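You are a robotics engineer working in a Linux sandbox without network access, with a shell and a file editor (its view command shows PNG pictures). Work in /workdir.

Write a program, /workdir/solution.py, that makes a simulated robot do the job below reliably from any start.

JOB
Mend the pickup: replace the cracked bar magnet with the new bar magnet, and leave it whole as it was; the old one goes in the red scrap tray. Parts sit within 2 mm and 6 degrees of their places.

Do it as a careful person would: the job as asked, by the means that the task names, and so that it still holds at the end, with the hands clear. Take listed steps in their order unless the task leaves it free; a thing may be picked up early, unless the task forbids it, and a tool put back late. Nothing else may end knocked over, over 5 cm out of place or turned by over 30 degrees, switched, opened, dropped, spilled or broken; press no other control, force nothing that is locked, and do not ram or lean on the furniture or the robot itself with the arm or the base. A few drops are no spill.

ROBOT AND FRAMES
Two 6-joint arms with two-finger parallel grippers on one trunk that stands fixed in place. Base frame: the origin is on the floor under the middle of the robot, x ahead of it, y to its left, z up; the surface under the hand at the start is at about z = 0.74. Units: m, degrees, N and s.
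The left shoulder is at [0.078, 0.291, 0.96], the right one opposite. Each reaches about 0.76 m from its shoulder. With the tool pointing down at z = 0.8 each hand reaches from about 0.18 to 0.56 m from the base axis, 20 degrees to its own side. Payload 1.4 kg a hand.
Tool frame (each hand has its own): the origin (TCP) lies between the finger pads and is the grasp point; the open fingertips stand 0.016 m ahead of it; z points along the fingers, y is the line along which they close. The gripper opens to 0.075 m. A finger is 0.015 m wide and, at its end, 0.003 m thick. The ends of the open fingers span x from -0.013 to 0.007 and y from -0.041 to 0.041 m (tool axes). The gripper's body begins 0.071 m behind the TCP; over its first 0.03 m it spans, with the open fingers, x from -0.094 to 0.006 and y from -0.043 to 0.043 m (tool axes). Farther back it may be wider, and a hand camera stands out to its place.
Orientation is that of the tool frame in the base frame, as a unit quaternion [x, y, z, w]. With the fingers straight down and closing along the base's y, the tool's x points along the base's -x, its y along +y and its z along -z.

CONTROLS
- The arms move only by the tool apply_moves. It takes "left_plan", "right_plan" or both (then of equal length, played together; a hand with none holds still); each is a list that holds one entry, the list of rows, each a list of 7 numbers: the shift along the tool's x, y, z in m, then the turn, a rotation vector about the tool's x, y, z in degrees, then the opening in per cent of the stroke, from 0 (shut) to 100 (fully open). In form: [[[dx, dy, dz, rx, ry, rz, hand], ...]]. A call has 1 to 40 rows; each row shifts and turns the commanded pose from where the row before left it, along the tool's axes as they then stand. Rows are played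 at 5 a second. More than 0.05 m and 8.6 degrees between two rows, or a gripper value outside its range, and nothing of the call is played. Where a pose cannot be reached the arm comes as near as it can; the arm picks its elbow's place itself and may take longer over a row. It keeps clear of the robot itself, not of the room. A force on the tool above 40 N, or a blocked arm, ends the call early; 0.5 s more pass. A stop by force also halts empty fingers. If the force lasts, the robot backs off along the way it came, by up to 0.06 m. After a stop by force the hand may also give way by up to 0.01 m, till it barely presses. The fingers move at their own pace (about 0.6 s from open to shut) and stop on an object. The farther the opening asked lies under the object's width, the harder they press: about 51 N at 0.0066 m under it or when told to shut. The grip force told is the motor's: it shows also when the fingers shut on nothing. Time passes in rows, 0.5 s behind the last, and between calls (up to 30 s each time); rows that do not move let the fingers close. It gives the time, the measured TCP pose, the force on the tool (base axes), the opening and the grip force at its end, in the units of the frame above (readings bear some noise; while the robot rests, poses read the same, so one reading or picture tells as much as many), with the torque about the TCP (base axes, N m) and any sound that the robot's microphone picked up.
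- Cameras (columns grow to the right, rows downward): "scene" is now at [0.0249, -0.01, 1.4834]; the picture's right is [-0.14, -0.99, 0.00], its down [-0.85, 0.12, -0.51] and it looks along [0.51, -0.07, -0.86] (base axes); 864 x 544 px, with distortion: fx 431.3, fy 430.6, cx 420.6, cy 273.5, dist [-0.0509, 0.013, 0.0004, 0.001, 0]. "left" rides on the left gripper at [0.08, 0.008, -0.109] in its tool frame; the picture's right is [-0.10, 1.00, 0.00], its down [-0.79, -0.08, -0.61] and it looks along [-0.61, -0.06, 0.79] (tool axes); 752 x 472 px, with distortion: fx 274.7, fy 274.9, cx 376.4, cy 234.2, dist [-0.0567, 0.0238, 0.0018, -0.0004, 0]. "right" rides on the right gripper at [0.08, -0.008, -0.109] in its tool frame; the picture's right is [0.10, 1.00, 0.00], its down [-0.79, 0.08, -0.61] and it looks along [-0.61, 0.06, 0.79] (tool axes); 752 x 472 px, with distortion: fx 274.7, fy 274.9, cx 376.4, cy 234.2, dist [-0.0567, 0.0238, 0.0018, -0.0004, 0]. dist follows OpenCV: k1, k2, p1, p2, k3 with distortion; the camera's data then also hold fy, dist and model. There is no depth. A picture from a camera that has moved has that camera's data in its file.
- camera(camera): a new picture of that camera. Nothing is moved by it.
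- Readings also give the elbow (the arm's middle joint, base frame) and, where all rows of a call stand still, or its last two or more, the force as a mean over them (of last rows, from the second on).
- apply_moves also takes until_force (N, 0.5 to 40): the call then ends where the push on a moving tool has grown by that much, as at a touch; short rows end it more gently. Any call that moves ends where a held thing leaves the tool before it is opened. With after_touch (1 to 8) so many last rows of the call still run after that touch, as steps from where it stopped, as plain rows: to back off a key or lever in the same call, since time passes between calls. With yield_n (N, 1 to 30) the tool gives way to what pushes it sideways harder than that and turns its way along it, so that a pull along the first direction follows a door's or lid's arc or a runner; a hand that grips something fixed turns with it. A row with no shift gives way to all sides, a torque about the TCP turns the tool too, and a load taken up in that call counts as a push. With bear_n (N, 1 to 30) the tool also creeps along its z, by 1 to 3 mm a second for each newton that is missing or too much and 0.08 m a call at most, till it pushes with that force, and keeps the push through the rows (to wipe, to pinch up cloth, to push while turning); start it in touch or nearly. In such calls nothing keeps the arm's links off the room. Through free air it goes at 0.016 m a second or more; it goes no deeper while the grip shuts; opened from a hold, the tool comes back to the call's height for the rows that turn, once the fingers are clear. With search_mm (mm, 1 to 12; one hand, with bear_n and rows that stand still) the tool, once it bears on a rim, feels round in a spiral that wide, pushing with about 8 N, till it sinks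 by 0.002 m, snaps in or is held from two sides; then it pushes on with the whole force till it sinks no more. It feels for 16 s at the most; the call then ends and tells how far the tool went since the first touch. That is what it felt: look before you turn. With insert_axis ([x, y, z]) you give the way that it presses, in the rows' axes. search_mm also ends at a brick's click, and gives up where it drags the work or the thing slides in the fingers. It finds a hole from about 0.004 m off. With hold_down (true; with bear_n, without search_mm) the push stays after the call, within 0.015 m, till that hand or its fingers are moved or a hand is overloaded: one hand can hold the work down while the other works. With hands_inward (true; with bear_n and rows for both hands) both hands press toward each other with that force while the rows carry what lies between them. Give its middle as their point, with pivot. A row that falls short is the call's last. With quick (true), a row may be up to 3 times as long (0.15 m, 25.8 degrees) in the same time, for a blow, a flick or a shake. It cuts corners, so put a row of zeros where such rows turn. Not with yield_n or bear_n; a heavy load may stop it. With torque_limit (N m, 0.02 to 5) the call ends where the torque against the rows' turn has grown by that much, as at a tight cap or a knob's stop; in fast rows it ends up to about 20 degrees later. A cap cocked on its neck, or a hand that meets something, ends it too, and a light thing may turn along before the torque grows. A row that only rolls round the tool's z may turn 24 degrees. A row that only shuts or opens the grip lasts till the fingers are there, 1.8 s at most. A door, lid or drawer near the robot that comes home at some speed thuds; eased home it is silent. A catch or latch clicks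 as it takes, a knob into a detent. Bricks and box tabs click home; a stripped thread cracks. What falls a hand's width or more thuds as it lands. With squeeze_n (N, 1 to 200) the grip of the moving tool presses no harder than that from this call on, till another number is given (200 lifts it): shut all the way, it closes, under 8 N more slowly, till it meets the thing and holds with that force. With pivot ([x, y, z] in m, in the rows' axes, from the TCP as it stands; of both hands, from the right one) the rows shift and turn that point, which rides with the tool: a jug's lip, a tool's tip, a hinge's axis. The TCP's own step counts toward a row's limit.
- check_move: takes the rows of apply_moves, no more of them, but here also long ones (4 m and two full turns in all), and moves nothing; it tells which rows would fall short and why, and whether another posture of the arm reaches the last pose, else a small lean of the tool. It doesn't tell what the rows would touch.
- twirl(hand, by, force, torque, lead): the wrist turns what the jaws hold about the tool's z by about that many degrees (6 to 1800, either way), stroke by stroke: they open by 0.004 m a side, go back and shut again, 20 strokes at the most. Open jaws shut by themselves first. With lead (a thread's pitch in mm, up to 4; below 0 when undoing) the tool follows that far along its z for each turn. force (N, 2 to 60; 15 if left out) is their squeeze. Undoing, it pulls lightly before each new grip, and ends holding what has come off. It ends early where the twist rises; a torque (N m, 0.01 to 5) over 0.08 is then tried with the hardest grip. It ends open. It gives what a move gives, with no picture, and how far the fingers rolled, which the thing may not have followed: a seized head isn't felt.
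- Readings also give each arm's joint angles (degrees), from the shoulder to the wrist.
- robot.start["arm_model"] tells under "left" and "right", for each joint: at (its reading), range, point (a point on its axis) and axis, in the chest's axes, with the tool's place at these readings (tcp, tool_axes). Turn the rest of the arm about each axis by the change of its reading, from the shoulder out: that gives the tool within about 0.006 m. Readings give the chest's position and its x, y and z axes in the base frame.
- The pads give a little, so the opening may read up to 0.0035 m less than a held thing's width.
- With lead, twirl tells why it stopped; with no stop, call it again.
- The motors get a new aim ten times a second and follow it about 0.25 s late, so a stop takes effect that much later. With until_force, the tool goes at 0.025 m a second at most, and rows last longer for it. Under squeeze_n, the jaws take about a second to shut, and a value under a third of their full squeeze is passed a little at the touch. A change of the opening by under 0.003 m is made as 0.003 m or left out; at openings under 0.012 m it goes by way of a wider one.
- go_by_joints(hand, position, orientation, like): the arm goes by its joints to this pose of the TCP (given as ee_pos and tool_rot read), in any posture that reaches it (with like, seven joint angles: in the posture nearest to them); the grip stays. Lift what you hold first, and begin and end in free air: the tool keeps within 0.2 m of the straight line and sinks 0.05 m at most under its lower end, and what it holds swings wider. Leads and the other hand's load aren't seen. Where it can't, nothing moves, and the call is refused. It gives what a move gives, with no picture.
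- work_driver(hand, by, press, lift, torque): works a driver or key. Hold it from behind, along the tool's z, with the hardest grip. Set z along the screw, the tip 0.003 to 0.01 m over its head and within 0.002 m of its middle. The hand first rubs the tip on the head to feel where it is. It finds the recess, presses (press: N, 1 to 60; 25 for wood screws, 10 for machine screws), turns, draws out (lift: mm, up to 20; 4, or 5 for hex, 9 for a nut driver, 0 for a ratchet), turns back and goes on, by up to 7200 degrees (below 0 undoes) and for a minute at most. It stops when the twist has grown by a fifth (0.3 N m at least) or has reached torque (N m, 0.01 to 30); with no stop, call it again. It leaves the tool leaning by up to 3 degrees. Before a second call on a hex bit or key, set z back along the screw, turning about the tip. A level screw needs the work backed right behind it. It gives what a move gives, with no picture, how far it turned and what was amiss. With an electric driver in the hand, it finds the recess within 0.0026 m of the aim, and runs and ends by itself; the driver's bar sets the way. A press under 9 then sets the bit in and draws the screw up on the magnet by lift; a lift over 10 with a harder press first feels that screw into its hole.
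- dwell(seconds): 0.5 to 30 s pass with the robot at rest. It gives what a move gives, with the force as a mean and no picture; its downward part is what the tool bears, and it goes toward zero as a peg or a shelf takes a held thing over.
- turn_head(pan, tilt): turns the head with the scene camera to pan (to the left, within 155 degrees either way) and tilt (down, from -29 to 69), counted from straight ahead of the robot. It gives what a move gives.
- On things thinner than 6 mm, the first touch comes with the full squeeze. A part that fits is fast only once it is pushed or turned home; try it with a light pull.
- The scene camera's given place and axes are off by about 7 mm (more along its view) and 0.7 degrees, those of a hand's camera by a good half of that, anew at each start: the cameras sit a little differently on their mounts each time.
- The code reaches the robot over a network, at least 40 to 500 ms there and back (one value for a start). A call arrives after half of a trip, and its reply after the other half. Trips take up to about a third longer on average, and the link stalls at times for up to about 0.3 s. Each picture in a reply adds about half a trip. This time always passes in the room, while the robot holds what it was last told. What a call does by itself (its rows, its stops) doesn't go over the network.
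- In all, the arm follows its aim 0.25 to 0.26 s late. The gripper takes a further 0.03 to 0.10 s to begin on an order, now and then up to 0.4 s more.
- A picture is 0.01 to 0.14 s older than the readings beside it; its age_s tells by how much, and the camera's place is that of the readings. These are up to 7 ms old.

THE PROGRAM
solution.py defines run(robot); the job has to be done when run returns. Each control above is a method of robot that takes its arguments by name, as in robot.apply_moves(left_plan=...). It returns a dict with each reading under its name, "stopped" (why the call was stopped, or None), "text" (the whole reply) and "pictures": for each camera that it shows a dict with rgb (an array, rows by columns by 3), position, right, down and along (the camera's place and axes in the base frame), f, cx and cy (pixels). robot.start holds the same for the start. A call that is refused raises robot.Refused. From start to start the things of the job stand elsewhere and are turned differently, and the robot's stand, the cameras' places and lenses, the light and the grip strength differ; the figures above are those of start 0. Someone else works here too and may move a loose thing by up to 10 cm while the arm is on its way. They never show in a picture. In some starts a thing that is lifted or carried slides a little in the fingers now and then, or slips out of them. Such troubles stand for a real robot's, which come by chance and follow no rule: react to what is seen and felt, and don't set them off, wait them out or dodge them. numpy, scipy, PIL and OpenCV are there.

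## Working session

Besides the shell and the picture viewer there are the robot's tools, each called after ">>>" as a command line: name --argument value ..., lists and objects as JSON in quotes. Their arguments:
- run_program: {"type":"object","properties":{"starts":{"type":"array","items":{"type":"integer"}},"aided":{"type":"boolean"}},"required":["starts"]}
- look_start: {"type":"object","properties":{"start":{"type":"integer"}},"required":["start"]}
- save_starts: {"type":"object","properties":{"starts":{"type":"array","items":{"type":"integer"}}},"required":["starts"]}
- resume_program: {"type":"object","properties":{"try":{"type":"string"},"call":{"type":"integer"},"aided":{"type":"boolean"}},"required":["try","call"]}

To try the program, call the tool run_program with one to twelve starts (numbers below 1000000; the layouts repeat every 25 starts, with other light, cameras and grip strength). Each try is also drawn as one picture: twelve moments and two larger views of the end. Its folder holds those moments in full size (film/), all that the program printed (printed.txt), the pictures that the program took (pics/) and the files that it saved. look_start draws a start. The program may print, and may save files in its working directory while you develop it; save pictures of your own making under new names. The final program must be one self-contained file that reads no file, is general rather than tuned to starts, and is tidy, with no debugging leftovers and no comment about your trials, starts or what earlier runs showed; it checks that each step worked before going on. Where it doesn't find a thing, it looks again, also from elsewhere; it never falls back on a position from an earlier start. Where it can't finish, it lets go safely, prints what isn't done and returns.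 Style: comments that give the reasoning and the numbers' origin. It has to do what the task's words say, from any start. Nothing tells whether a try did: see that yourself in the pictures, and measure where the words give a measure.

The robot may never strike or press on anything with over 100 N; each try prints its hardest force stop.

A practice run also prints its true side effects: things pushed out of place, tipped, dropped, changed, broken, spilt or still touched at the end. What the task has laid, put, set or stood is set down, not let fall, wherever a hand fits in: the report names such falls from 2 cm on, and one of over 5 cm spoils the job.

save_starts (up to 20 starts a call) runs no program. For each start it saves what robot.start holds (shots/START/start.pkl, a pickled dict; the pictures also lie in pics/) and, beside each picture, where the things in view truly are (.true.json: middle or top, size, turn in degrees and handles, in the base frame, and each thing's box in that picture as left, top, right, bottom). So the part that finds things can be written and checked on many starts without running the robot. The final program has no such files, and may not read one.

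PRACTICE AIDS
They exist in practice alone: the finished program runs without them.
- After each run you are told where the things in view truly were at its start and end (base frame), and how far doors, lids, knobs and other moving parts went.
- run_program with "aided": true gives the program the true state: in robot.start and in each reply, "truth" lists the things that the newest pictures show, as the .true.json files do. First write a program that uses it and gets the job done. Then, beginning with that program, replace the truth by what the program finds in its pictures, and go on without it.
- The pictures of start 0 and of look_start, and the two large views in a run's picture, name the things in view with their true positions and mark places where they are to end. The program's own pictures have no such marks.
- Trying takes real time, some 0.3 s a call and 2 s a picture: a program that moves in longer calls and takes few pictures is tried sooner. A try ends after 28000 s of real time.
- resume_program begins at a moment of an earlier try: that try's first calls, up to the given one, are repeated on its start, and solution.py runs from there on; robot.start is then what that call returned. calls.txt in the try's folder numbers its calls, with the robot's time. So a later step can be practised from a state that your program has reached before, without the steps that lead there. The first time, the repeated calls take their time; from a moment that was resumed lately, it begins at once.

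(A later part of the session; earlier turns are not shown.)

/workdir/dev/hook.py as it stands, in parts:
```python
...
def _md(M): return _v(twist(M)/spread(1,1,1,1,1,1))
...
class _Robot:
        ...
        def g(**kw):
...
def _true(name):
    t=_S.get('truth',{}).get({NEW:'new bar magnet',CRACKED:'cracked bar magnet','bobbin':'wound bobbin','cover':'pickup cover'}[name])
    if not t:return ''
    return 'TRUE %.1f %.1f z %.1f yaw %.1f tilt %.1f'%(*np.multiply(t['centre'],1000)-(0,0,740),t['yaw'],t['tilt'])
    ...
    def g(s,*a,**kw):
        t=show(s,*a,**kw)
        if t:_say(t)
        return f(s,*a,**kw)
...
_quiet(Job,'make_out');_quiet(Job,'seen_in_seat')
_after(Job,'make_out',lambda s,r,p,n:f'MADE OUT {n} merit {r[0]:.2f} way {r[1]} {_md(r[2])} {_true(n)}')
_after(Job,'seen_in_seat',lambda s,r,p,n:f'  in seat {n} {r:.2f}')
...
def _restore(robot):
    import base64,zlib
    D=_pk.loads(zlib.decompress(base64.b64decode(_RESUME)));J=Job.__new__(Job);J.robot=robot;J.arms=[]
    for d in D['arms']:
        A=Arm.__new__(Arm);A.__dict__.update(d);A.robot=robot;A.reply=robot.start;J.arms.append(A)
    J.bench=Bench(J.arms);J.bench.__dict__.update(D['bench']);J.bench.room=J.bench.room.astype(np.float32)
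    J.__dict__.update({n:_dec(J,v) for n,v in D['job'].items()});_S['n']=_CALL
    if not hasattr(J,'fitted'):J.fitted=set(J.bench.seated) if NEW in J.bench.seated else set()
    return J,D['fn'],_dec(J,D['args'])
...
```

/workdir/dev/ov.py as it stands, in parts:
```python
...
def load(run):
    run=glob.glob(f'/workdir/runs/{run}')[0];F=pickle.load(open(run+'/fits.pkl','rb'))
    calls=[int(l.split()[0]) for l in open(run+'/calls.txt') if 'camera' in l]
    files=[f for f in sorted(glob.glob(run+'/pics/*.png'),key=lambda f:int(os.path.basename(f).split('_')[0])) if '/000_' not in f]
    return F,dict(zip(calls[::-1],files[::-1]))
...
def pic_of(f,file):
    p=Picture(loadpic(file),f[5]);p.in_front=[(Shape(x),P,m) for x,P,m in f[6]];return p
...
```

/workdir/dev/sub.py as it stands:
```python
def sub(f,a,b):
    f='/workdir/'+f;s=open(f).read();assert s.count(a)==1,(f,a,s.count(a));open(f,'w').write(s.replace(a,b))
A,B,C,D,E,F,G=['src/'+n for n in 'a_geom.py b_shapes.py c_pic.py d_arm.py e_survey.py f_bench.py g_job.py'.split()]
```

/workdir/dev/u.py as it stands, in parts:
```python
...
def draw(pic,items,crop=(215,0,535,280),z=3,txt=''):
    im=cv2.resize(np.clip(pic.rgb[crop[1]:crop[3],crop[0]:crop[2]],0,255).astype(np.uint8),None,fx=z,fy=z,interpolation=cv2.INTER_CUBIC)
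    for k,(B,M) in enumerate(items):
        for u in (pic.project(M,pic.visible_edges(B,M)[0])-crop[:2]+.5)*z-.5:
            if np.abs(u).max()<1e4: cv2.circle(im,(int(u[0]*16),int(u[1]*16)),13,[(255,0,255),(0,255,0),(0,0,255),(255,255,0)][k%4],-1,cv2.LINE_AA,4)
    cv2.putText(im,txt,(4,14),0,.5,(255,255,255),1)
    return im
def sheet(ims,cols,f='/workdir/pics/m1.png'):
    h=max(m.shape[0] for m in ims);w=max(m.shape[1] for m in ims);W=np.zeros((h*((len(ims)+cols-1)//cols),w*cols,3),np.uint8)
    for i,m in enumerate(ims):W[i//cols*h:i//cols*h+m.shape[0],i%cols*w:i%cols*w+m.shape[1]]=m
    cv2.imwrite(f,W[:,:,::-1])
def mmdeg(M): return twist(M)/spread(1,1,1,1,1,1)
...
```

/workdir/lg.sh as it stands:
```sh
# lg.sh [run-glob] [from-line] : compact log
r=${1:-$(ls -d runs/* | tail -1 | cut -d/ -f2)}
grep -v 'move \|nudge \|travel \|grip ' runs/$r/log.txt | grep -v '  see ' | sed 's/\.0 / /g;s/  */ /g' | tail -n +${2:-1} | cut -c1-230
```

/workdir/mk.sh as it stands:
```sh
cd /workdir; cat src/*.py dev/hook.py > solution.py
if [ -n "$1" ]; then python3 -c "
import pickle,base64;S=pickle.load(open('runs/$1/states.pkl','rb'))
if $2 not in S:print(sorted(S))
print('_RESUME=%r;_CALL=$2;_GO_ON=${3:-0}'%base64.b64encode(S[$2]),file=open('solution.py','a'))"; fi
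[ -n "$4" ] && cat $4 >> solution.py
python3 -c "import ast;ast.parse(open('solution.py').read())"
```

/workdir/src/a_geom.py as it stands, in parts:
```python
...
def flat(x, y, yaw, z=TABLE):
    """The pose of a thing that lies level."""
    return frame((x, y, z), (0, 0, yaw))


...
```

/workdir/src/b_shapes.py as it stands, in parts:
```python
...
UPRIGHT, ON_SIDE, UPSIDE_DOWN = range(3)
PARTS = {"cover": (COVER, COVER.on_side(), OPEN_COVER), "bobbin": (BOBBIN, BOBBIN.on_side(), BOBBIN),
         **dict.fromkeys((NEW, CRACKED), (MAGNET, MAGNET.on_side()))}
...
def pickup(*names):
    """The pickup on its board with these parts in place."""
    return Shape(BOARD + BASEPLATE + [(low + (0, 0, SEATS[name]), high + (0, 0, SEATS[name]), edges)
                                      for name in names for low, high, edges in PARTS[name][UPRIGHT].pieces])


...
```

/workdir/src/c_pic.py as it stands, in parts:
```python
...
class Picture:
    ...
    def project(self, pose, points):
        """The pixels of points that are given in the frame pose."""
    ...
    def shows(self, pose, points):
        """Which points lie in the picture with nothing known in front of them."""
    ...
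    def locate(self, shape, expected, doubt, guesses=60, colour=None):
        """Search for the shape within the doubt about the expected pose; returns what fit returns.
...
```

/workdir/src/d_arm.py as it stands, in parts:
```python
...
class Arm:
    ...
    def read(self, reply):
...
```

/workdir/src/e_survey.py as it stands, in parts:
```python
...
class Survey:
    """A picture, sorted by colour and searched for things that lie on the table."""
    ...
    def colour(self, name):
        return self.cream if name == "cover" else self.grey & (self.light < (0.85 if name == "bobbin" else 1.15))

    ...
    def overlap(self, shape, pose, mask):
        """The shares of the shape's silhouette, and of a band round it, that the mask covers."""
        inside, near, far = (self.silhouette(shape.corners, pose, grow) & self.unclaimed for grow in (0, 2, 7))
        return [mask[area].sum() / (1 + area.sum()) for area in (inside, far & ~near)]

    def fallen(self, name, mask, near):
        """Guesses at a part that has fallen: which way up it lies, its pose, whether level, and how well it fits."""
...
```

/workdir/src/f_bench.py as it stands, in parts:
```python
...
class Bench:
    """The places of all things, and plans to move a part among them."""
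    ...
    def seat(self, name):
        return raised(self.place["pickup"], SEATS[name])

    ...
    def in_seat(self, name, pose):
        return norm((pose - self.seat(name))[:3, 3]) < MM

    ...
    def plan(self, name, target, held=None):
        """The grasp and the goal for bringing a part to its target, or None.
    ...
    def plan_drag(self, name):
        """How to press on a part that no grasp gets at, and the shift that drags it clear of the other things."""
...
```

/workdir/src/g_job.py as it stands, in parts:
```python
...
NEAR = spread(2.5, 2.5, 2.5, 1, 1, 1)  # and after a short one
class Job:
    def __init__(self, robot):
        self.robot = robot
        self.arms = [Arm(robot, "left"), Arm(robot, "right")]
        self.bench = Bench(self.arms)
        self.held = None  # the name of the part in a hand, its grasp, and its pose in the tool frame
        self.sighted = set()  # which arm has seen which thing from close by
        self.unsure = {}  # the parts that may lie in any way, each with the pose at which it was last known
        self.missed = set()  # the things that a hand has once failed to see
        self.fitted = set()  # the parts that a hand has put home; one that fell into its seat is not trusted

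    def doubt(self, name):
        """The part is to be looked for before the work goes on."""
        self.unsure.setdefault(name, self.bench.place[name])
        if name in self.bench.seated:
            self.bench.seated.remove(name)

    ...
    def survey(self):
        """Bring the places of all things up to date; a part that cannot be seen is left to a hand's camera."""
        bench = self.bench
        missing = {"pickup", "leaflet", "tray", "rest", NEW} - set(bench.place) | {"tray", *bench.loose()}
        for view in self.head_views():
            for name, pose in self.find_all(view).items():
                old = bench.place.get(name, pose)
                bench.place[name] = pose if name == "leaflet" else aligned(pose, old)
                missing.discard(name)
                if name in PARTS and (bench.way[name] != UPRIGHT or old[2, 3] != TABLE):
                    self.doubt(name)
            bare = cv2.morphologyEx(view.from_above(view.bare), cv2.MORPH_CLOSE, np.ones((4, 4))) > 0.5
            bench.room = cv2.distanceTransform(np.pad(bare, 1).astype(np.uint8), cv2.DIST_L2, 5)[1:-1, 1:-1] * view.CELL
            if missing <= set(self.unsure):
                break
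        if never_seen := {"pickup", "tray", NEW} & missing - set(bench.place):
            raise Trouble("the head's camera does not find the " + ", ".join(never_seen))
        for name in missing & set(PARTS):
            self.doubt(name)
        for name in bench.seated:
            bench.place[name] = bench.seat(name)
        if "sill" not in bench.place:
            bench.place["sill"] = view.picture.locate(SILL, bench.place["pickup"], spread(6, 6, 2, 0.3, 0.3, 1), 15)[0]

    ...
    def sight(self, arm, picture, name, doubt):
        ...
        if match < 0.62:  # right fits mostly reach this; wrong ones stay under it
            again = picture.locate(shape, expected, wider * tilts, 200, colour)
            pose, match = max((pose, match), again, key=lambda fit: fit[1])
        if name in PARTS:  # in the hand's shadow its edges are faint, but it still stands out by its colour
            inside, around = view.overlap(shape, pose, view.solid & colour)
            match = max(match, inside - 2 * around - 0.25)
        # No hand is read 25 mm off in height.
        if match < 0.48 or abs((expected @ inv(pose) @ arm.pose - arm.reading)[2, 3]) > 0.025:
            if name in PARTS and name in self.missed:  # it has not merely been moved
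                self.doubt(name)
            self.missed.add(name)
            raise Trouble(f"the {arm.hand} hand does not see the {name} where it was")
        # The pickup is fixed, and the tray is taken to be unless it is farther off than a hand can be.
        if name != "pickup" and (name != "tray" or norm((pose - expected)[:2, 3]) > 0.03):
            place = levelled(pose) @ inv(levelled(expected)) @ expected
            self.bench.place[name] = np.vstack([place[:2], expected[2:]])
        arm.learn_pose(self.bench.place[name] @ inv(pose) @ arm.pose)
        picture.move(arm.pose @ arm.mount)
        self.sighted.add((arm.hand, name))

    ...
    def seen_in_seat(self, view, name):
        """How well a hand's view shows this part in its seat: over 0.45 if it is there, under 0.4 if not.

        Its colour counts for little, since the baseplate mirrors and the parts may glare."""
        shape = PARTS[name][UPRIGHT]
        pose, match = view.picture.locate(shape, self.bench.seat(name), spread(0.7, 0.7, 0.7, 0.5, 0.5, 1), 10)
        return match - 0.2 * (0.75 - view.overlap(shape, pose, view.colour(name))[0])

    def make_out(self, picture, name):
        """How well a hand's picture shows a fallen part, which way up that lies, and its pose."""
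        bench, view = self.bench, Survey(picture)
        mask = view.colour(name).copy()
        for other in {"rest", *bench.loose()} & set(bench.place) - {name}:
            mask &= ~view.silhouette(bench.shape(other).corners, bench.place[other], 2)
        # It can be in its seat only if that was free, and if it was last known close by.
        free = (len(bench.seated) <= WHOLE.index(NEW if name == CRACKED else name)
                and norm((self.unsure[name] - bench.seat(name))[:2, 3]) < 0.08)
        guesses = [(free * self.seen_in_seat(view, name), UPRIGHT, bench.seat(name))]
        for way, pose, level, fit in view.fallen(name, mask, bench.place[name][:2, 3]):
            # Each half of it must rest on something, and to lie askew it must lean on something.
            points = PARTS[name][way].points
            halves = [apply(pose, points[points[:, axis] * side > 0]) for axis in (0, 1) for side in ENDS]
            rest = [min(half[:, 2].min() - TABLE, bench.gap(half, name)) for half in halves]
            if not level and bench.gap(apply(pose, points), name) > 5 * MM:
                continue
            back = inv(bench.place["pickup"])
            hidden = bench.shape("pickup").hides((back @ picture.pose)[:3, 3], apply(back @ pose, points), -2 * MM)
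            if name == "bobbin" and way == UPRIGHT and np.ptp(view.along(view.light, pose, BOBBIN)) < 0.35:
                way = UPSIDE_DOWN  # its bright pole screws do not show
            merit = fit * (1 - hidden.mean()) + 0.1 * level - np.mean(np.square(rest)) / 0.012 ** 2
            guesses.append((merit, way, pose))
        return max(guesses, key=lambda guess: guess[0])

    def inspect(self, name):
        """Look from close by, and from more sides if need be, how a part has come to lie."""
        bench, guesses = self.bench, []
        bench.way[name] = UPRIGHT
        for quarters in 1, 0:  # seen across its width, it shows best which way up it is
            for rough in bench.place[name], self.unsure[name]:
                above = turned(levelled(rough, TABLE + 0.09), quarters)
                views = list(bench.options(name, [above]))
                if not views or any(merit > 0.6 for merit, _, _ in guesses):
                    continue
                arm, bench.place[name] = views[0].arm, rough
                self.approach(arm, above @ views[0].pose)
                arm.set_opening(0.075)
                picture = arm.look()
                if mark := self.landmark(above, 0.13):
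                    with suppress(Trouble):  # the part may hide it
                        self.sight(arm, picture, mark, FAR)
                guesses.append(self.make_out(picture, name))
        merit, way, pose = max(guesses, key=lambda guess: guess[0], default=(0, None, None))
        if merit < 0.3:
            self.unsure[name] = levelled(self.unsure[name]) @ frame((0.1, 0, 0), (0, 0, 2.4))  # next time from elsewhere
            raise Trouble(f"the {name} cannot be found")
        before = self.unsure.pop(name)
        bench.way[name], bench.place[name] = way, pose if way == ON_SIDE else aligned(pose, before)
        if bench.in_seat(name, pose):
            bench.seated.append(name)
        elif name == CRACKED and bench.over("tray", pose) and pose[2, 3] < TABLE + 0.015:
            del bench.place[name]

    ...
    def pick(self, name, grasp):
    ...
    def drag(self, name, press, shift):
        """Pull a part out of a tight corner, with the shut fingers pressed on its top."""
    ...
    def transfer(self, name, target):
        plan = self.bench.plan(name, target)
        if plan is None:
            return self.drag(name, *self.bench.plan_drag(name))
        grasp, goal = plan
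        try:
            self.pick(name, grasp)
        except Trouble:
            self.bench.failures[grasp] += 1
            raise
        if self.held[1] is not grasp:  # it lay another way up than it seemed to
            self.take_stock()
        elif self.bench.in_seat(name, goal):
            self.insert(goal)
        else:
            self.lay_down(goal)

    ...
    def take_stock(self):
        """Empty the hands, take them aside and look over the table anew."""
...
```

>>> run_program --starts '[124,125,126,127,128,129,130,131,132,133,134,135]'

```text
start 124: the program ran to its end; ended at 469 s after 247 calls; force stops 0; side effects: none; picture: runs/057_start124/film.png
truly, at the start (base frame, m): new bar magnet middle [0.381, 0.037, 0.743], turned -127.0 degrees; wound bobbin middle [0.435, 0.124, 0.782], turned -45.0 degrees; pickup cover middle [0.435, 0.124, 0.779], turned -45.0 degrees; red scrap tray top [0.647, -0.074, 0.744], turned -45.0 degrees; pickup leaflet middle [0.417, 0.378, 0.873], turned -43.0 degrees; magnet rest middle [0.506, -0.046, 0.744], turned -45.0 degrees; red scrap tray middle [0.647, -0.074, 0.752], turned -45.0 degrees
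truly, at the end (base frame, m): wound bobbin middle [0.435, 0.124, 0.782], turned -45.0 degrees; pickup cover middle [0.435, 0.124, 0.779], turned -44.0 degrees; cracked bar magnet middle [0.652, -0.071, 0.747], turned -133.0 degrees; red scrap tray top [0.65, -0.075, 0.744], turned -45.0 degrees; pickup leaflet middle [0.417, 0.378, 0.873], turned -43.0 degrees
128 the left hand does not see the 
Done: the new magnet is in the pickup, and the cracked one is in the scrap tray.

start 125: the program ran to its end; ended at 501 s after 253 calls; force stops 0; side effects: none; picture: runs/057_start125/film.png
truly, at the start (base frame, m): new bar magnet middle [0.382, 0.03, 0.743], turned 75.0 degrees; wound bobbin middle [0.495, 0.08, 0.782], turned -90.0 degrees; pickup cover middle [0.495, 0.08, 0.779], turned -90.0 degrees; red scrap tray top [0.505, -0.21, 0.744], turned -90.0 degrees; magnet rest middle [0.425, -0.09, 0.744], turned -90.0 degrees; red scrap tray middle [0.505, -0.21, 0.752], turned -90.0 degrees; pickup leaflet middle [0.678, 0.198, 0.873], turned -88.0 degrees
truly, at the end (base frame, m): wound bobbin middle [0.495, 0.08, 0.782], turned -90.0 degrees; pickup cover middle [0.495, 0.08, 0.779], turned -90.0 degrees; cracked bar magnet middle [0.505, -0.212, 0.747], turned 0.0 degrees; red scrap tray top [0.505, -0.213, 0.744], turned -90.0 degrees; red scrap tray middle [0.505, -0.213, 0.752], turned -90.0 degrees; magnet rest middle [0.425, -0.09, 0.744], turned -90.0 degrees
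Done: the new magnet is in the pickup, and the cracked one is in the scrap tray.

start 126: the program ran to its end; ended at 454 s after 247 calls; force stops 0; side effects: none; picture: runs/057_start126/film.png
truly, at the start (base frame, m): new bar magnet middle [0.523, 0.129, 0.743], turned 166.0 degrees; wound bobbin middle [0.545, 0.23, 0.782], turned -90.0 degrees; pickup cover middle [0.545, 0.23, 0.779], turned -90.0 degrees; red scrap tray top [0.555, -0.06, 0.744], turned -90.0 degrees; magnet rest middle [0.475, 0.06, 0.744], turned -90.0 degrees; red scrap tray middle [0.555, -0.06, 0.752], turned -90.0 degrees; pickup leaflet middle [0.718, 0.386, 0.873], turned -97.0 degrees
truly, at the end (base frame, m): wound bobbin middle [0.545, 0.23, 0.782], turned -90.0 degrees; pickup cover middle [0.545, 0.23, 0.779], turned -90.0 degrees; cracked bar magnet middle [0.557, -0.058, 0.747], turned -1.0 degrees; red scrap tray top [0.556, -0.057, 0.744], turned -90.0 degrees
Done: the new magnet is in the pickup, and the cracked one is in the scrap tray.

start 127: the program ran to its end; ended at 489 s after 264 calls; force stops 0; side effects: none; picture: runs/057_start127/film.png
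truly, at the start (base frame, m): new bar magnet middle [0.452, 0.205, 0.743], turned -75.0 degrees; wound bobbin middle [0.545, 0.13, 0.782], turned -90.0 degrees; pickup cover middle [0.545, 0.13, 0.779], turned -90.0 degrees; red scrap tray top [0.555, -0.16, 0.744], turned -90.0 degrees; magnet rest middle [0.475, -0.04, 0.744], turned -90.0 degrees; red scrap tray middle [0.555, -0.16, 0.752], turned -90.0 degrees
truly, at the end (base frame, m): wound bobbin middle [0.544, 0.13, 0.782], turned -90.0 degrees; pickup cover middle [0.545, 0.13, 0.779], turned -90.0 degrees; cracked bar magnet middle [0.56, -0.159, 0.747], turned 0.0 degrees; red scrap tray top [0.555, -0.16, 0.744], turned -90.0 degrees
130 the left hand does not see the 
Done: the new magnet is in the pickup, and the cracked one is in the scrap tray.

start 128: the program ran to its end; ended at 477 s after 237 calls; force stops 0; side effects: none; picture: runs/057_start128/film.png
truly, at the start (base frame, m): new bar magnet middle [0.404, 0.084, 0.743], turned 59.0 degrees; wound bobbin middle [0.545, 0.13, 0.782], turned -90.0 degrees; pickup cover middle [0.545, 0.13, 0.779], turned -90.0 degrees; red scrap tray top [0.555, -0.16, 0.744], turned -90.0 degrees; magnet rest middle [0.475, -0.04, 0.744], turned -90.0 degrees; red scrap tray middle [0.555, -0.16, 0.752], turned -90.0 degrees
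truly, at the end (base frame, m): wound bobbin middle [0.544, 0.13, 0.782], turned -90.0 degrees; pickup cover middle [0.545, 0.13, 0.779], turned -90.0 degrees; cracked bar magnet middle [0.56, -0.159, 0.747], turned -180.0 degrees; red scrap tray top [0.555, -0.16, 0.744], turned -90.0 degrees
Done: the new magnet is in the pickup, and the cracked one is in the scrap tray.

start 129: the program ran to its end; ended at 515 s after 264 calls; force stops 0; side effects: none; picture: runs/057_start129/film.png
truly, at the start (base frame, m): new bar magnet middle [0.449, 0.122, 0.743], turned 120.0 degrees; wound bobbin middle [0.545, 0.18, 0.782], turned -90.0 degrees; pickup cover middle [0.545, 0.18, 0.779], turned -90.0 degrees; red scrap tray top [0.555, -0.11, 0.744], turned -90.0 degrees; magnet rest middle [0.475, 0.01, 0.744], turned -90.0 degrees; red scrap tray middle [0.555, -0.11, 0.752], turned -90.0 degrees; pickup leaflet middle [0.739, 0.333, 0.873], turned -92.0 degrees
truly, at the end (base frame, m): wound bobbin middle [0.546, 0.18, 0.782], turned -90.0 degrees; pickup cover middle [0.545, 0.18, 0.779], turned -89.0 degrees; cracked bar magnet middle [0.558, -0.107, 0.747], turned 0.0 degrees; red scrap tray top [0.555, -0.11, 0.744], turned -90.0 degrees
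Done: the new magnet is in the pickup, and the cracked one is in the scrap tray.

start 130: the program ran to its end; ended at 550 s after 242 calls; force stops 0; side effects: none; picture: runs/057_start130/film.png
truly, at the start (base frame, m): new bar magnet middle [0.401, 0.052, 0.743], turned 112.0 degrees; wound bobbin middle [0.545, 0.18, 0.782], turned -90.0 degrees; pickup cover middle [0.545, 0.18, 0.779], turned -90.0 degrees; red scrap tray top [0.555, -0.11, 0.744], turned -90.0 degrees; magnet rest middle [0.475, 0.01, 0.744], turned -90.0 degrees; red scrap tray middle [0.555, -0.11, 0.752], turned -90.0 degrees; pickup leaflet middle [0.748, 0.276, 0.873], turned -90.0 degrees
truly, at the end (base frame, m): wound bobbin middle [0.545, 0.18, 0.782], turned -90.0 degrees; pickup cover middle [0.545, 0.18, 0.779], turned -90.0 degrees; cracked bar magnet middle [0.559, -0.108, 0.747], turned 1.0 degrees; red scrap tray top [0.555, -0.11, 0.744], turned -90.0 degrees
Done: the new magnet is in the pickup, and the cracked one is in the scrap tray.

start 131: the program ran to its end; ended at 389 s after 214 calls; force stops 0; side effects: none; picture: runs/057_start131/film.png
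truly, at the start (base frame, m): new bar magnet middle [0.35, 0.196, 0.743], turned 58.0 degrees; wound bobbin middle [0.495, 0.18, 0.782], turned -90.0 degrees; pickup cover middle [0.495, 0.18, 0.779], turned -90.0 degrees; red scrap tray top [0.505, -0.11, 0.744], turned -90.0 degrees; magnet rest middle [0.425, 0.01, 0.744], turned -90.0 degrees; red scrap tray middle [0.505, -0.11, 0.752], turned -90.0 degrees; pickup leaflet middle [0.66, 0.283, 0.873], turned -94.0 degrees
truly, at the end (base frame, m): wound bobbin middle [0.494, 0.18, 0.782], turned -90.0 degrees; pickup cover middle [0.495, 0.18, 0.779], turned -90.0 degrees; cracked bar magnet middle [0.507, -0.115, 0.747], turned -45.0 degrees; red scrap tray top [0.505, -0.11, 0.744], turned -90.0 degrees; red scrap tray middle [0.505, -0.11, 0.752], turned -90.0 degrees
Done: the new magnet is in the pickup, and the cracked one is in the scrap tray.

start 132: the program ran to its end; ended at 498 s after 244 calls; force stops 0; side effects: none; picture: runs/057_start132/film.png
truly, at the start (base frame, m): new bar magnet middle [0.359, -0.141, 0.743], turned -127.0 degrees; wound bobbin middle [0.495, 0.08, 0.782], turned -90.0 degrees; pickup cover middle [0.495, 0.08, 0.779], turned -90.0 degrees; red scrap tray top [0.505, -0.21, 0.744], turned -90.0 degrees; magnet rest middle [0.425, -0.09, 0.744], turned -90.0 degrees; red scrap tray middle [0.505, -0.21, 0.752], turned -90.0 degrees
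truly, at the end (base frame, m): wound bobbin middle [0.496, 0.08, 0.782], turned -90.0 degrees; pickup cover middle [0.495, 0.08, 0.779], turned -90.0 degrees; cracked bar magnet middle [0.51, -0.208, 0.747], turned -179.0 degrees; red scrap tray top [0.505, -0.21, 0.744], turned -90.0 degrees; red scrap tray middle [0.505, -0.21, 0.752], turned -90.0 degrees; magnet rest middle [0.425, -0.09, 0.744], turned -90.0 degrees
146 the left hand does not see the 
Done: the new magnet is in the pickup, and the cracked one is in the scrap tray.

start 133: the program ran to its end; ended at 439 s after 249 calls; force stops 0; side effects: none; picture: runs/057_start133/film.png
truly, at the start (base frame, m): new bar magnet middle [0.544, 0.181, 0.743], turned 138.0 degrees; wound bobbin middle [0.495, 0.08, 0.782], turned -90.0 degrees; pickup cover middle [0.495, 0.08, 0.779], turned -90.0 degrees; red scrap tray top [0.505, -0.21, 0.744], turned -90.0 degrees; magnet rest middle [0.425, -0.09, 0.744], turned -90.0 degrees; red scrap tray middle [0.505, -0.21, 0.752], turned -90.0 degrees; pickup leaflet middle [0.695, 0.213, 0.873], turned -89.0 degrees
truly, at the end (base frame, m): wound bobbin middle [0.494, 0.08, 0.782], turned -90.0 degrees; pickup cover middle [0.495, 0.08, 0.779], turned -90.0 degrees; cracked bar magnet middle [0.508, -0.214, 0.747], turned -180.0 degrees; red scrap tray top [0.505, -0.211, 0.744], turned -90.0 degrees; red scrap tray middle [0.505, -0.211, 0.752], turned -90.0 degrees; magnet rest middle [0.425, -0.09, 0.744], turned -90.0 degrees
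Done: the new magnet is in the pickup, and the cracked one is in the scrap tray.

start 134: the program ran to its end; ended at 689 s after 346 calls; force stops 0; side effects: none; picture: runs/057_start134/film.png
truly, at the start (base frame, m): new bar magnet middle [0.54, 0.029, 0.743], turned 33.0 degrees; wound bobbin middle [0.495, 0.13, 0.782], turned -90.0 degrees; pickup cover middle [0.495, 0.13, 0.779], turned -90.0 degrees; red scrap tray top [0.505, -0.16, 0.744], turned -90.0 degrees; magnet rest middle [0.425, -0.04, 0.744], turned -90.0 degrees; red scrap tray middle [0.505, -0.16, 0.752], turned -90.0 degrees; pickup leaflet middle [0.684, 0.294, 0.873], turned -92.0 degrees
truly, at the end (base frame, m): wound bobbin middle [0.495, 0.13, 0.782], turned -90.0 degrees; pickup cover middle [0.495, 0.13, 0.779], turned -90.0 degrees; cracked bar magnet middle [0.506, -0.158, 0.747], turned -179.0 degrees; red scrap tray top [0.505, -0.16, 0.744], turned -90.0 degrees; red scrap tray middle [0.505, -0.16, 0.752], turned -90.0 degrees
203 the left arm stopped: stopped   held thing left the
Done: the new magnet is in the pickup, and the cracked one is in the scrap tray.

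start 135: the program ran to its end; ended at 1062 s after 395 calls; force stops 0; side effects: none; picture: runs/057_start135/film.png
truly, at the start (base frame, m): new bar magnet middle [0.453, 0.052, 0.743], turned -169.0 degrees; wound bobbin middle [0.545, 0.13, 0.782], turned -90.0 degrees; pickup cover middle [0.545, 0.13, 0.779], turned -90.0 degrees; red scrap tray top [0.555, -0.16, 0.744], turned -90.0 degrees; magnet rest middle [0.475, -0.04, 0.744], turned -90.0 degrees; red scrap tray middle [0.555, -0.16, 0.752], turned -90.0 degrees; pickup leaflet middle [0.714, 0.298, 0.873], turned -91.0 degrees
truly, at the end (base frame, m): new bar magnet middle [0.545, 0.129, 0.773], turned 90.0 degrees; wound bobbin middle [0.54, 0.213, 0.76], turned -94.0 degrees; pickup cover middle [0.452, 0.254, 0.751], turned -90.0 degrees; cracked bar magnet middle [0.557, -0.158, 0.747], turned 0.0 degrees; red scrap tray top [0.555, -0.16, 0.744], turned -90.0 degrees
185 the left arm stopped: stopped   held thing left the
213 the left arm stopped: stopped  e held thing left th
232 the left hand does not see the 
248 the left hand does not see the 
262 the left hand does not see the 
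276 the left hand does not see the 
297 the left hand does not see the 
305 the left hand does not see the was
329 the left hand does not see the was
347 the left hand does not see the was
364 the cracked magnet cannot be f 
379 neither hand can get at the cr 
394 the cracked magnet cannot be f 
Not finished: the cracked magnet is not in the scrap tray; the pickup is not put together again; the cracked magnet cannot be found
```

```bash
cd /workdir; sh lg.sh 057_start135 | awk '$1>=160' | grep -v 'ODD\|in seat' | sed 's/body 0 0 0; pickup.*rest[^;]*;//' | cut -c1-170 | head -64
```

```text
163 354 LANDED 0.5 -0.1 0.4 0.6 0.1 0.1 
167 361 TRANSFER bobbin -> pickup
167 361 PICK bobbin left lean 25 ends False off 0 way 0 at 524.8 299.4 740 -0 -0 -90.2
176 376 steer -2.5 1.1 h23 y-0.2 | 1.9 1.2 h17 y-0.3 | 0.8 0.4 h6 y0.1 m0.70 tilt 0.6 0.2 elbow 62
184 390 INSERT
185 394 STOP stopped in row 6 (left hand): the held thing left the tool; the commanded pose is now the measured one [0.5307, 0.2953, 0.7941] [0.2327, -0.3502, 1.011]
185 394 TROUBLE the left arm stopped: stopped in row 6 (left hand): the held thing left the tool; the commanded pose is now the measured one
191 407 SURVEY  new magnet 544 136 -90; bobbin 528 301 -82; cover 450 260 -90; sill 541 137 -90
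191 407 INSPECT bobbin 527.9 301.1 740 0 0 -82.0
194 422 MADE OUT bobbin merit 0.85 way 0 523.7 301.3 740 0 0 -82.2 
194 422 TRANSFER bobbin -> pickup
194 422 PICK bobbin left lean 25 ends False off 0 way 0 at 523.7 301.3 740 0 0 -82.2
203 444 steer -1.8 -0.1 h22 y0.1 | 1.8 -0.2 h12 y-0.1 | 0.5 -0.3 h5 y-0.1 m0.67 tilt -0.2 1.2 elbow 65
211 459 INSERT
213 466 STOP stopped in row 10 (left hand): the held thing left the tool; the commanded pose is now the measured one [0.5474, 0.1665, 0.8338] [0.2327, -0.3502, 1.0111]
213 466 TROUBLE the left arm stopped: stopped in row 10 (left hand): the held thing left the tool; the commanded pose is now the measured one
217 475 SURVEY  new magnet 544 136 -90; bobbin 555 220 -60; cover 450 260 -91; sill 541 137 -90
217 475 INSPECT bobbin 555.4 220.3 740 0 0 -60.5
220 491 MADE OUT bobbin merit 0.66 way 0 544 135.7 776 0 0 -90 
220 491 TRANSFER bobbin -> pickup
220 491 PICK bobbin left lean 30 ends False off 0 way 0 at 544 135.7 776 0 0 -90.0
229 518 steer -2.6 -1 h26 y-0.4 | -0.2 -1.3 h16 y-0.3 | 1.2 0.3 h7 y0.3 m0.49 tilt -0.3 -0.8 elbow 50
232 523 TROUBLE the left hand does not see the pickup where it was
237 537 SURVEY  new magnet 544 136 -90; bobbin 544 136 -90; cover 450 260 -90; sill 541 137 -90
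237 537 TRANSFER bobbin -> pickup
237 537 PICK bobbin left lean 25 ends False off 0 way 0 at 544 135.7 776 0 0 -90.0
248 567 TROUBLE the left hand does not see the pickup where it was
248 567 steer -0.7 -2 h31 y-0.7 | 1.7 -0.7 h22 y-0 | 0.8 1.2 h17 y0.2 m0.47 tilt -0.9 -1.1 elbow 47
253 580 SURVEY  new magnet 544 136 -90; bobbin 544 136 -90; cover 450 260 -90; sill 541 137 -90
253 580 TRANSFER bobbin -> pickup
253 580 PICK bobbin left lean 35 ends False off 0 way 0 at 544 135.7 776 0 0 -90.0
262 610 TROUBLE the left hand does not see the pickup where it was
262 610 steer -2.8 -0.3 h27 y-0.3 | 1.4 0.4 h13 y-0 m0.48 tilt -0.7 0.1 elbow 50
267 623 SURVEY  new magnet 544 136 -90; bobbin 544 136 -90; cover 450 260 -90; sill 541 137 -90
267 623 TRANSFER bobbin -> pickup
267 623 PICK bobbin left lean 30 ends False off 0 way 0 at 544 135.7 776 0 0 -90.0
276 652 TROUBLE the left hand does not see the pickup where it was
276 652 steer -1.2 -1.9 h23 y-0.2 | 1.8 -1.3 h14 y-0.1 m0.48 tilt -0.8 0.1 elbow 48
281 665 SURVEY  new magnet 544 136 -90; bobbin 544 136 -90; cover 450 260 -90; sill 541 137 -90
281 665 TRANSFER bobbin -> pickup
281 665 PICK bobbin left lean 20 ends False off 0 way 0 at 544 135.7 776 0 0 -90.0
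294 700 steer -0.8 -2.3 h29 y-0.5 | -0.5 0 h27 y0 | -0.1 1.1 h22 y0.2 | 0.8 1.1 h14 y0.3 | 1.4 0.2 h6 y0.2 m0.49 tilt -0.7 -0.8 elbow 42
297 705 TROUBLE the left hand does not see the pickup where it was
302 718 SURVEY  new magnet 544 136 -90; bobbin 544 136 -90; cover 450 260 -90; sill 541 137 -90; cracked magnet 560 233 -74
302 718 TRANSFER cracked magnet -> tray
302 718 PICK cracked magnet left lean 20 ends False off 0 way 0 at 559.5 232.8 740 0 0 -74.0
305 742 TROUBLE the left hand does not see the cracked magnet where it was
314 770 SURVEY  new magnet 544 136 -90; bobbin 544 136 -90; cover 452 261 -90; sill 541 137 -90; cracked magnet 560 233 -74
314 770 INSPECT cracked magnet 559.5 232.8 740 0 0 -74.0
317 786 MADE OUT cracked magnet merit 0.20 way 0 561.7 222.3 740 0 0 -75.3 
320 794 MADE OUT cracked magnet merit 0.32 way 0 552.4 208.2 757 -9.8 -13.2 -87 
323 806 MADE OUT cracked magnet merit 0.21 way 0 533.2 238.8 740 -0 -0 -94.2 
326 812 MADE OUT cracked magnet merit 0.11 way 1 505.7 203.7 740 -0 -0 -91.9 
326 812 TRANSFER cracked magnet -> tray
326 812 PICK cracked magnet left lean 10 ends False off 0 way 0 at 552.4 208.2 757 -9.8 -13.2 -87.0
329 837 TROUBLE the left hand does not see the cracked magnet where it was
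332 847 SURVEY  new magnet 544 136 -90; bobbin 544 136 -90; cover 450 260 -90; sill 541 137 -90; cracked magnet 552 208 -88
332 847 INSPECT cracked magnet 552.4 208.2 757 -9.8 -13.2 -87.0
335 861 MADE OUT cracked magnet merit 0.19 way 0 547.3 200.7 766.1 -19.6 -9.1 -91 
338 868 MADE OUT cracked magnet merit 0.35 way 0 557.7 233 740 0 0 -77 
341 875 MADE OUT cracked magnet merit 0.35 way 0 558.9 232.6 740 0 0 -74.8 
344 882 MADE OUT cracked magnet merit 0.37 way 0 559.1 232.6 740 0 0 -74.7 
344 882 TRANSFER cracked magnet -> tray
344 882 PICK cracked magnet left lean 15 ends False off 0 way 0 at 559.1 232.6 740 0 0 -74.7
```

```bash
cd /workdir; python3 dev/ov.py 057_start135 4 1.2 220:190,0,560,330 320:190,0,560,330 323:190,0,560,330 229:190,0,560,330; grep -a ' 220 ' runs/057_start135/log.txt | cut -c1-140; grep -a '^220\|^21[0-3]\|^18[3-5]' runs/057_start135/log.txt | cut -c1-140
```

```text
217   475 SURVEY body 0 0 0; pickup 544 136 -90; leaflet 636 306 -91; tray 554 -155 -90; rest 473 -35 -90; new magnet 544 136 -90; bobbin 55
184   390 INSERT
184   390   travel left err  -6.0   6.8   3.8  -2.0  -2.3   2.1
185   394     STOP stopped in row 6 (left hand): the held thing left the tool; the commanded pose is now the measured one [0.5307, 0.2953, 0
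185   394 TROUBLE the left arm stopped: stopped in row 6 (left hand): the held thing left the tool; the commanded pose is now the measured o
211   459 INSERT
211   459   travel left err  -6.3   7.1   3.8  -2.1  -2.5   2.1
213   466     STOP stopped in row 10 (left hand): the held thing left the tool; the commanded pose is now the measured one [0.5474, 0.1665, 
213   466 TROUBLE the left arm stopped: stopped in row 10 (left hand): the held thing left the tool; the commanded pose is now the measured 
220   491       see board   0.71  -2.5  -3.3  -0.9   0.6   1.3   0.3
220   491   in seat bobbin 0.66
220   491 MADE OUT bobbin merit 0.66 way 0 544.0 135.7 776.0   0.0   0.0 -90.0 
220   491 TRANSFER bobbin -> pickup
220   491 PICK bobbin left lean 30 ends False off 0 way 0 at 544.0 135.7 776.0   0.0   0.0 -90.0
```

View /workdir/pics/m1.png

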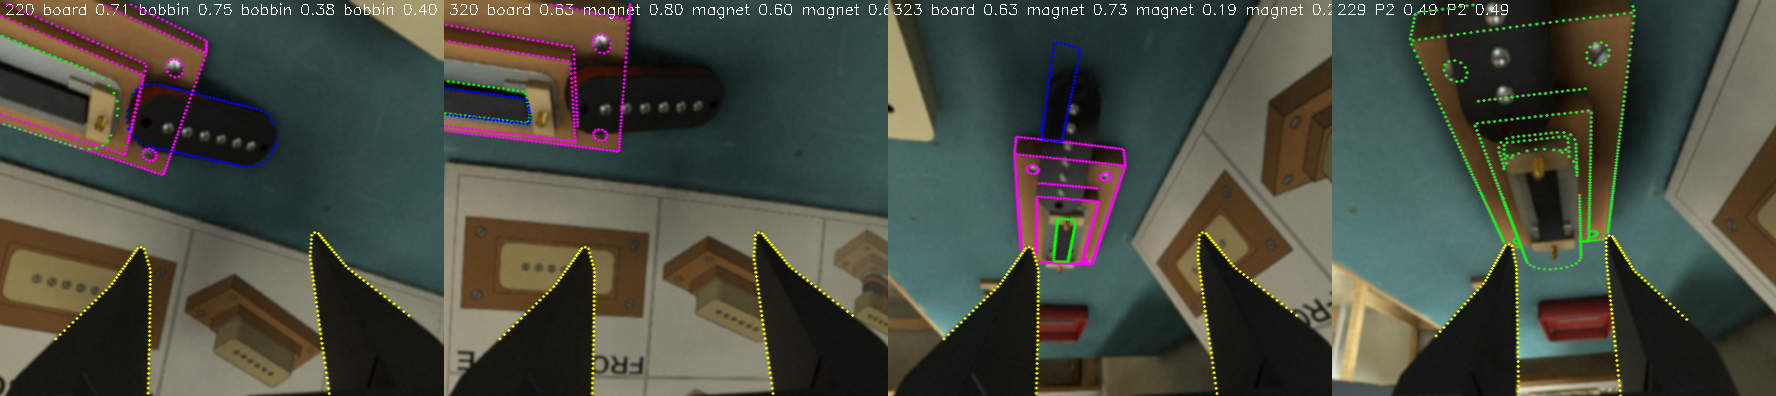

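```bash
cd /workdir; cat > dev/h4.py <<'E'
# h4.py run state-call picture-call... : the guesses of make_out
exec(open('/workdir/dev/ov.py').read().split("if __name__")[0])
import zlib
run=sys.argv[1];F,files=load(run);c=int(sys.argv[2]);arms,B=state_=None,None
D=pickle.loads(zlib.decompress(pickle.load(open(f'/workdir/runs/{run}/states.pkl','rb'))[c]));B=Bench([]);B.__dict__.update(D['bench'])
J=Job.__new__(Job);J.__dict__.update(D['job']);J.bench=B;J.in_vain={n:[] for n in PARTS};name=os.environ.get('NAME') or D['args'][1];ims=[]
if name in B.seated:B.seated.remove(name)
if os.environ.get('AT'):B.place[name]=flat(*eval(os.environ['AT']),0)
J.unsure.setdefault(name,B.place[name])
for k in map(int,sys.argv[3:]):
    f=[f for f in F if f[0] and int(f[0].split('_')[0])==k][-1];p=pic_of(f,files[k]);V=Survey(p);mask=V.colour(name)
    print(k,'seat %.2f'%J.seen_in_seat(V,name),'with/without',[round(p.locate(pickup(*B.seated,*x),B.place['pickup'],.3*NEAR,10)[1],2) for x in([name],[])])
    G=sorted(V.fallen(name,mask,B.place[name][:2,3]),key=lambda g:-g[3])
    for way,pose,level,fit in G[:4]:print('  ',way,level,'%.2f'%fit,mmdeg(pose),np.array(V.overlap(PARTS[name][way],pose,mask)))
    m,way,M=J.make_out(p,name);print('  best %.2f'%m,way,mmdeg(M))
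    u,v=p.project(M,np.zeros((1,3)))[0].astype(int).clip([120,120],[630,350])
    ims.append(draw(p,[(PARTS[name][way],M)],(u-120,v-120,u+120,v+120),1.5,str(k)))
sheet(ims,4)
E
python3 dev/h4.py 057_start135 217 220 317 320 323 326; grep -a 'grip\|SLID\|see bob' runs/057_start135/log.txt | awk '$1>=167 && $1<=213' | cut -c1-100; python3 dev/ov.py 057_start135 4 2 184:290,120,470,340 211:290,120,470,340 182:290,120,470,340 209:290,120,470,340
```

```text
220 seat 0.66 with/without [0.61, 0.67]
   0 False 0.50 [544.11 217.68 747.06 -11.39 -13.45 -88.07] [  0.77   0.08]
   0 False 0.50 [545.40 217.96 746.25  -0.47 -20.37 -85.01] [  0.77   0.07]
   0 False 0.47 [550.47 219.47 740.42  30.45   1.46 -68.48] [  0.83   0.08]
   0 False 0.45 [546.15 218.37 750.79  18.20 -40.49 -79.55] [  0.76   0.08]
  best 0.66 0 [544.03 135.71 776.00   0.00   0.00 -89.97]
317 seat 0.25 with/without [0.55, 0.61]
   0 False 0.54 [541.88 216.52 751.40 -20.55 -10.75 -92.00] [  0.75   0.11]
   0 False 0.53 [542.90 216.36 749.97 -16.18  -9.45 -88.74] [  0.75   0.11]
   0 False 0.51 [547.05 215.56 748.02   9.37 -33.92 -82.49] [  0.75   0.11]
   0 False 0.51 [544.13 216.07 748.41 -12.87 -10.02 -87.13] [  0.75   0.10]
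  best 0.46 0 [541.88 216.52 751.40 -20.55 -10.75 -92.00]
320 seat 0.15 with/without [0.61, 0.63]
   0 False 0.49 [544.51 216.84 747.79 -15.82 -11.89 -89.69] [  0.75   0.13]
   0 False 0.47 [544.89 216.93 747.18 -13.60 -11.73 -88.18] [  0.75   0.12]
   0 False 0.43 [546.47 216.45 748.76  12.97 -31.64 -80.62] [  0.73   0.11]
   0 False 0.37 [560.01 122.33 751.82 -16.53  22.48 -83.42] [  0.50   0.01]
  best 0.33 0 [544.51 216.84 747.79 -15.82 -11.89 -89.69]
323 seat 0.31 with/without [0.61, 0.66]
   0 False 0.37 [539.40 207.33 763.01  15.92   2.37 -89.52] [  0.84   0.21]
   0 False 0.24 [543.56 136.67 762.55   3.97   3.34 -89.45] [  0.32   0.18]
   0 False 0.23 [552.72 249.93 778.86  44.76  25.36 -85.88] [  0.43   0.42]
   0 False 0.23 [539.55 159.97 776.81 -28.53  36.58 -83.28] [  0.35   0.20]
  best 0.31 0 [544.03 135.71 776.00   0.00   0.00 -89.97]
326 seat 0.20 with/without [0.63, 0.68]
   0 False 0.67 [539.58 216.35 754.15 -16.07 -18.90 -92.04] [  0.89   0.02]
   0 True 0.31 [541.53 214.29 740.00   0.00   0.00 -89.20] [  0.93   0.18]
   0 True 0.29 [541.65 187.13 740.00  -0.00  -0.00 -90.40] [  0.90   0.27]
   0 False 0.25 [531.64 238.72 806.21 -12.27 -12.86 -87.35] [  0.47   0.19]
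  best 0.66 0 [539.58 216.35 754.15 -16.07 -18.90 -92.04]
168   364   grip 43.1 -> 43.6
170   368       see bobbin  0.68  -2.5  -0.4  -1.3  -0.5  -0.1   0.3
180   385   grip 0.0 -> 28.6
182   388       see bobbin  0.54  -1.6   0.2  -0.0  -0.0   0.6  -0.0
187   397   grip 4.0 -> 4.0
193   422   grip 75.0 -> 75.1
195   429   grip 43.1 -> 45.0
197   436       see bobbin  0.76   2.5   0.7  -0.2  -0.2   0.3   0.7
207   454   grip 0.0 -> 28.6
209   456       see bobbin  0.54  -0.9   0.2  -0.0  -0.0   0.7   0.1
```

View /workdir/pics/m1.png

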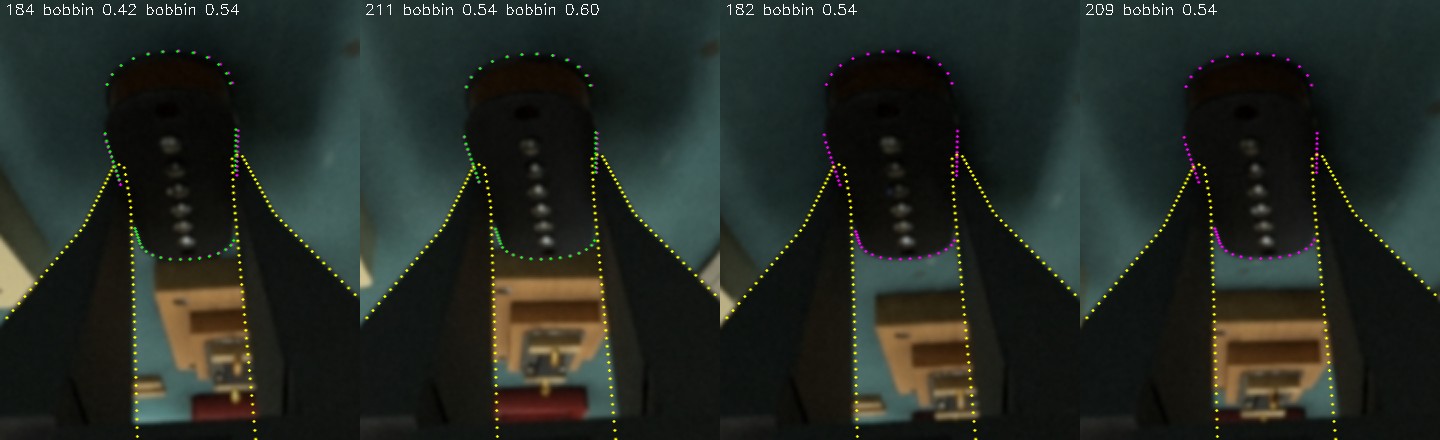

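```bash
cd /workdir; cat > /tmp/e6.py <<'E'
exec(open('/workdir/dev/sub.py').read())
sub(G,'''        self.missed = set()  # the things that a hand has once failed to see
''','''        self.in_vain = {name: [] for name in PARTS}  # the poses at which a hand has failed to take each part
''')
sub(G,'''            if name in PARTS and name in self.missed:  # it has not merely been moved
                self.doubt(name)
            self.missed.add(name)
''','')
sub(G,'''            guesses.append((merit, way, pose))
        return max(guesses, key=lambda guess: guess[0])
''','''            guesses.append((merit, way, pose))
        return [guess for guess in guesses if guess[0] > 0.3]
''')
sub(G,'''        """How well a hand's picture shows a fallen part, which way up that lies, and its pose."""''',
'''        """Guesses from a hand's picture at a fallen part: their merit, which way up it lies, and its pose."""''')
sub(G,'''                guesses.append(self.make_out(picture, name))
        merit, way, pose = max(guesses, key=lambda guess: guess[0], default=(0, None, None))
        if merit < 0.3:
''','''                for merit, way, pose in self.make_out(picture, name):  # a guess that has misled counts for less
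                    tries = sum(norm((pose - tried)[:3, 3]) < 0.015 for tried in self.in_vain[name])
                    guesses.append((merit - 0.1 * min(tries, 3), way, pose))
        if not guesses:
''')
sub(G,'''        before = self.unsure.pop(name)
''','''        _, way, pose = max(guesses, key=lambda guess: guess[0])
        before = self.unsure.pop(name)
''')
sub(G,'''        plan = self.bench.plan(name, target)
        if plan is None:
            return self.drag(name, *self.bench.plan_drag(name))
        grasp, goal = plan
        try:
            self.pick(name, grasp)
        except Trouble:
            self.bench.failures[grasp] += 1
            raise
        if self.held[1] is not grasp:  # it lay another way up than it seemed to
            self.take_stock()
        elif self.bench.in_seat(name, goal):
''','''        bench = self.bench
        grasp, goal = bench.plan(name, target) or (None, None)
        try:
            if grasp is None:
                return self.drag(name, *bench.plan_drag(name))
            self.pick(name, grasp)
        except Trouble:
            bench.failures[grasp] += 1
            if not self.held:
                self.in_vain[name].append(bench.place[name])
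                if len(self.in_vain[name]) > 1:  # it has not merely been moved
                    self.doubt(name)
            raise
        if self.held[1] is not grasp:  # it lay another way up than it seemed to
            self.take_stock()
        elif bench.in_seat(name, goal):
''')
# a glancing look does not settle that a part is in its seat
sub(G,'''        guesses = [(free * self.seen_in_seat(view, name), UPRIGHT, bench.seat(name))]
''','''        shown = picture.shows(bench.seat(name), PARTS[name][UPRIGHT].points).mean()
        guesses = [(free * shown * self.seen_in_seat(view, name), UPRIGHT, bench.seat(name))]
''')
sub('dev/hook.py',"""lambda s,r,p,n:f'MADE OUT {n} merit {r[0]:.2f} way {r[1]} {_md(r[2])} {_true(n)}')""","""lambda s,R,p,n:(lambda r:f'MADE OUT {n} merit {r[0]:.2f} way {r[1]} {_md(r[2])} {_true(n)}')(max(R,key=lambda g:g[0],default=(0,0,np.eye(4)))))""")
sub('dev/hook.py',"    if not hasattr(J,'fitted')","    if not hasattr(J,'in_vain'):J.in_vain={n:[] for n in PARTS}\n    if not hasattr(J,'fitted')")
sub('dev/h4.py',"J.make_out(p,name);","max(J.make_out(p,name),key=lambda g:g[0],default=(0,0,B.place[name]));")
E
python3 /tmp/e6.py; python3 dev/h4.py 057_start135 217 220 | tail -1; sh mk.sh 057_start135 217 1
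```

```text
  best 0.66 0 [544.03 135.71 776.00   0.00   0.00 -89.97]
```

>>> resume_program --try "057_start135" --call 217 --aided true

```text
start 135: the program ran to its end; ended at 866 s after 175 calls; force stops 0; side effects: none; picture: runs/058_start135/film.png
truly, at the start (base frame, m): new bar magnet middle [0.453, 0.052, 0.743], turned -169.0 degrees; wound bobbin middle [0.545, 0.13, 0.782], turned -90.0 degrees; pickup cover middle [0.545, 0.13, 0.779], turned -90.0 degrees; red scrap tray top [0.555, -0.16, 0.744], turned -90.0 degrees; magnet rest middle [0.475, -0.04, 0.744], turned -90.0 degrees; red scrap tray middle [0.555, -0.16, 0.752], turned -90.0 degrees; pickup leaflet middle [0.714, 0.298, 0.873], turned -91.0 degrees
truly, at the end (base frame, m): wound bobbin middle [0.544, 0.131, 0.782], turned -90.0 degrees; pickup cover middle [0.545, 0.13, 0.779], turned -90.0 degrees; cracked bar magnet middle [0.557, -0.158, 0.747], turned 0.0 degrees; red scrap tray top [0.555, -0.16, 0.744], turned -90.0 degrees
231 the left hand does not see the 
249 the left hand does not see the 
Done: the new magnet is in the pickup, and the cracked one is in the scrap tray.
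```

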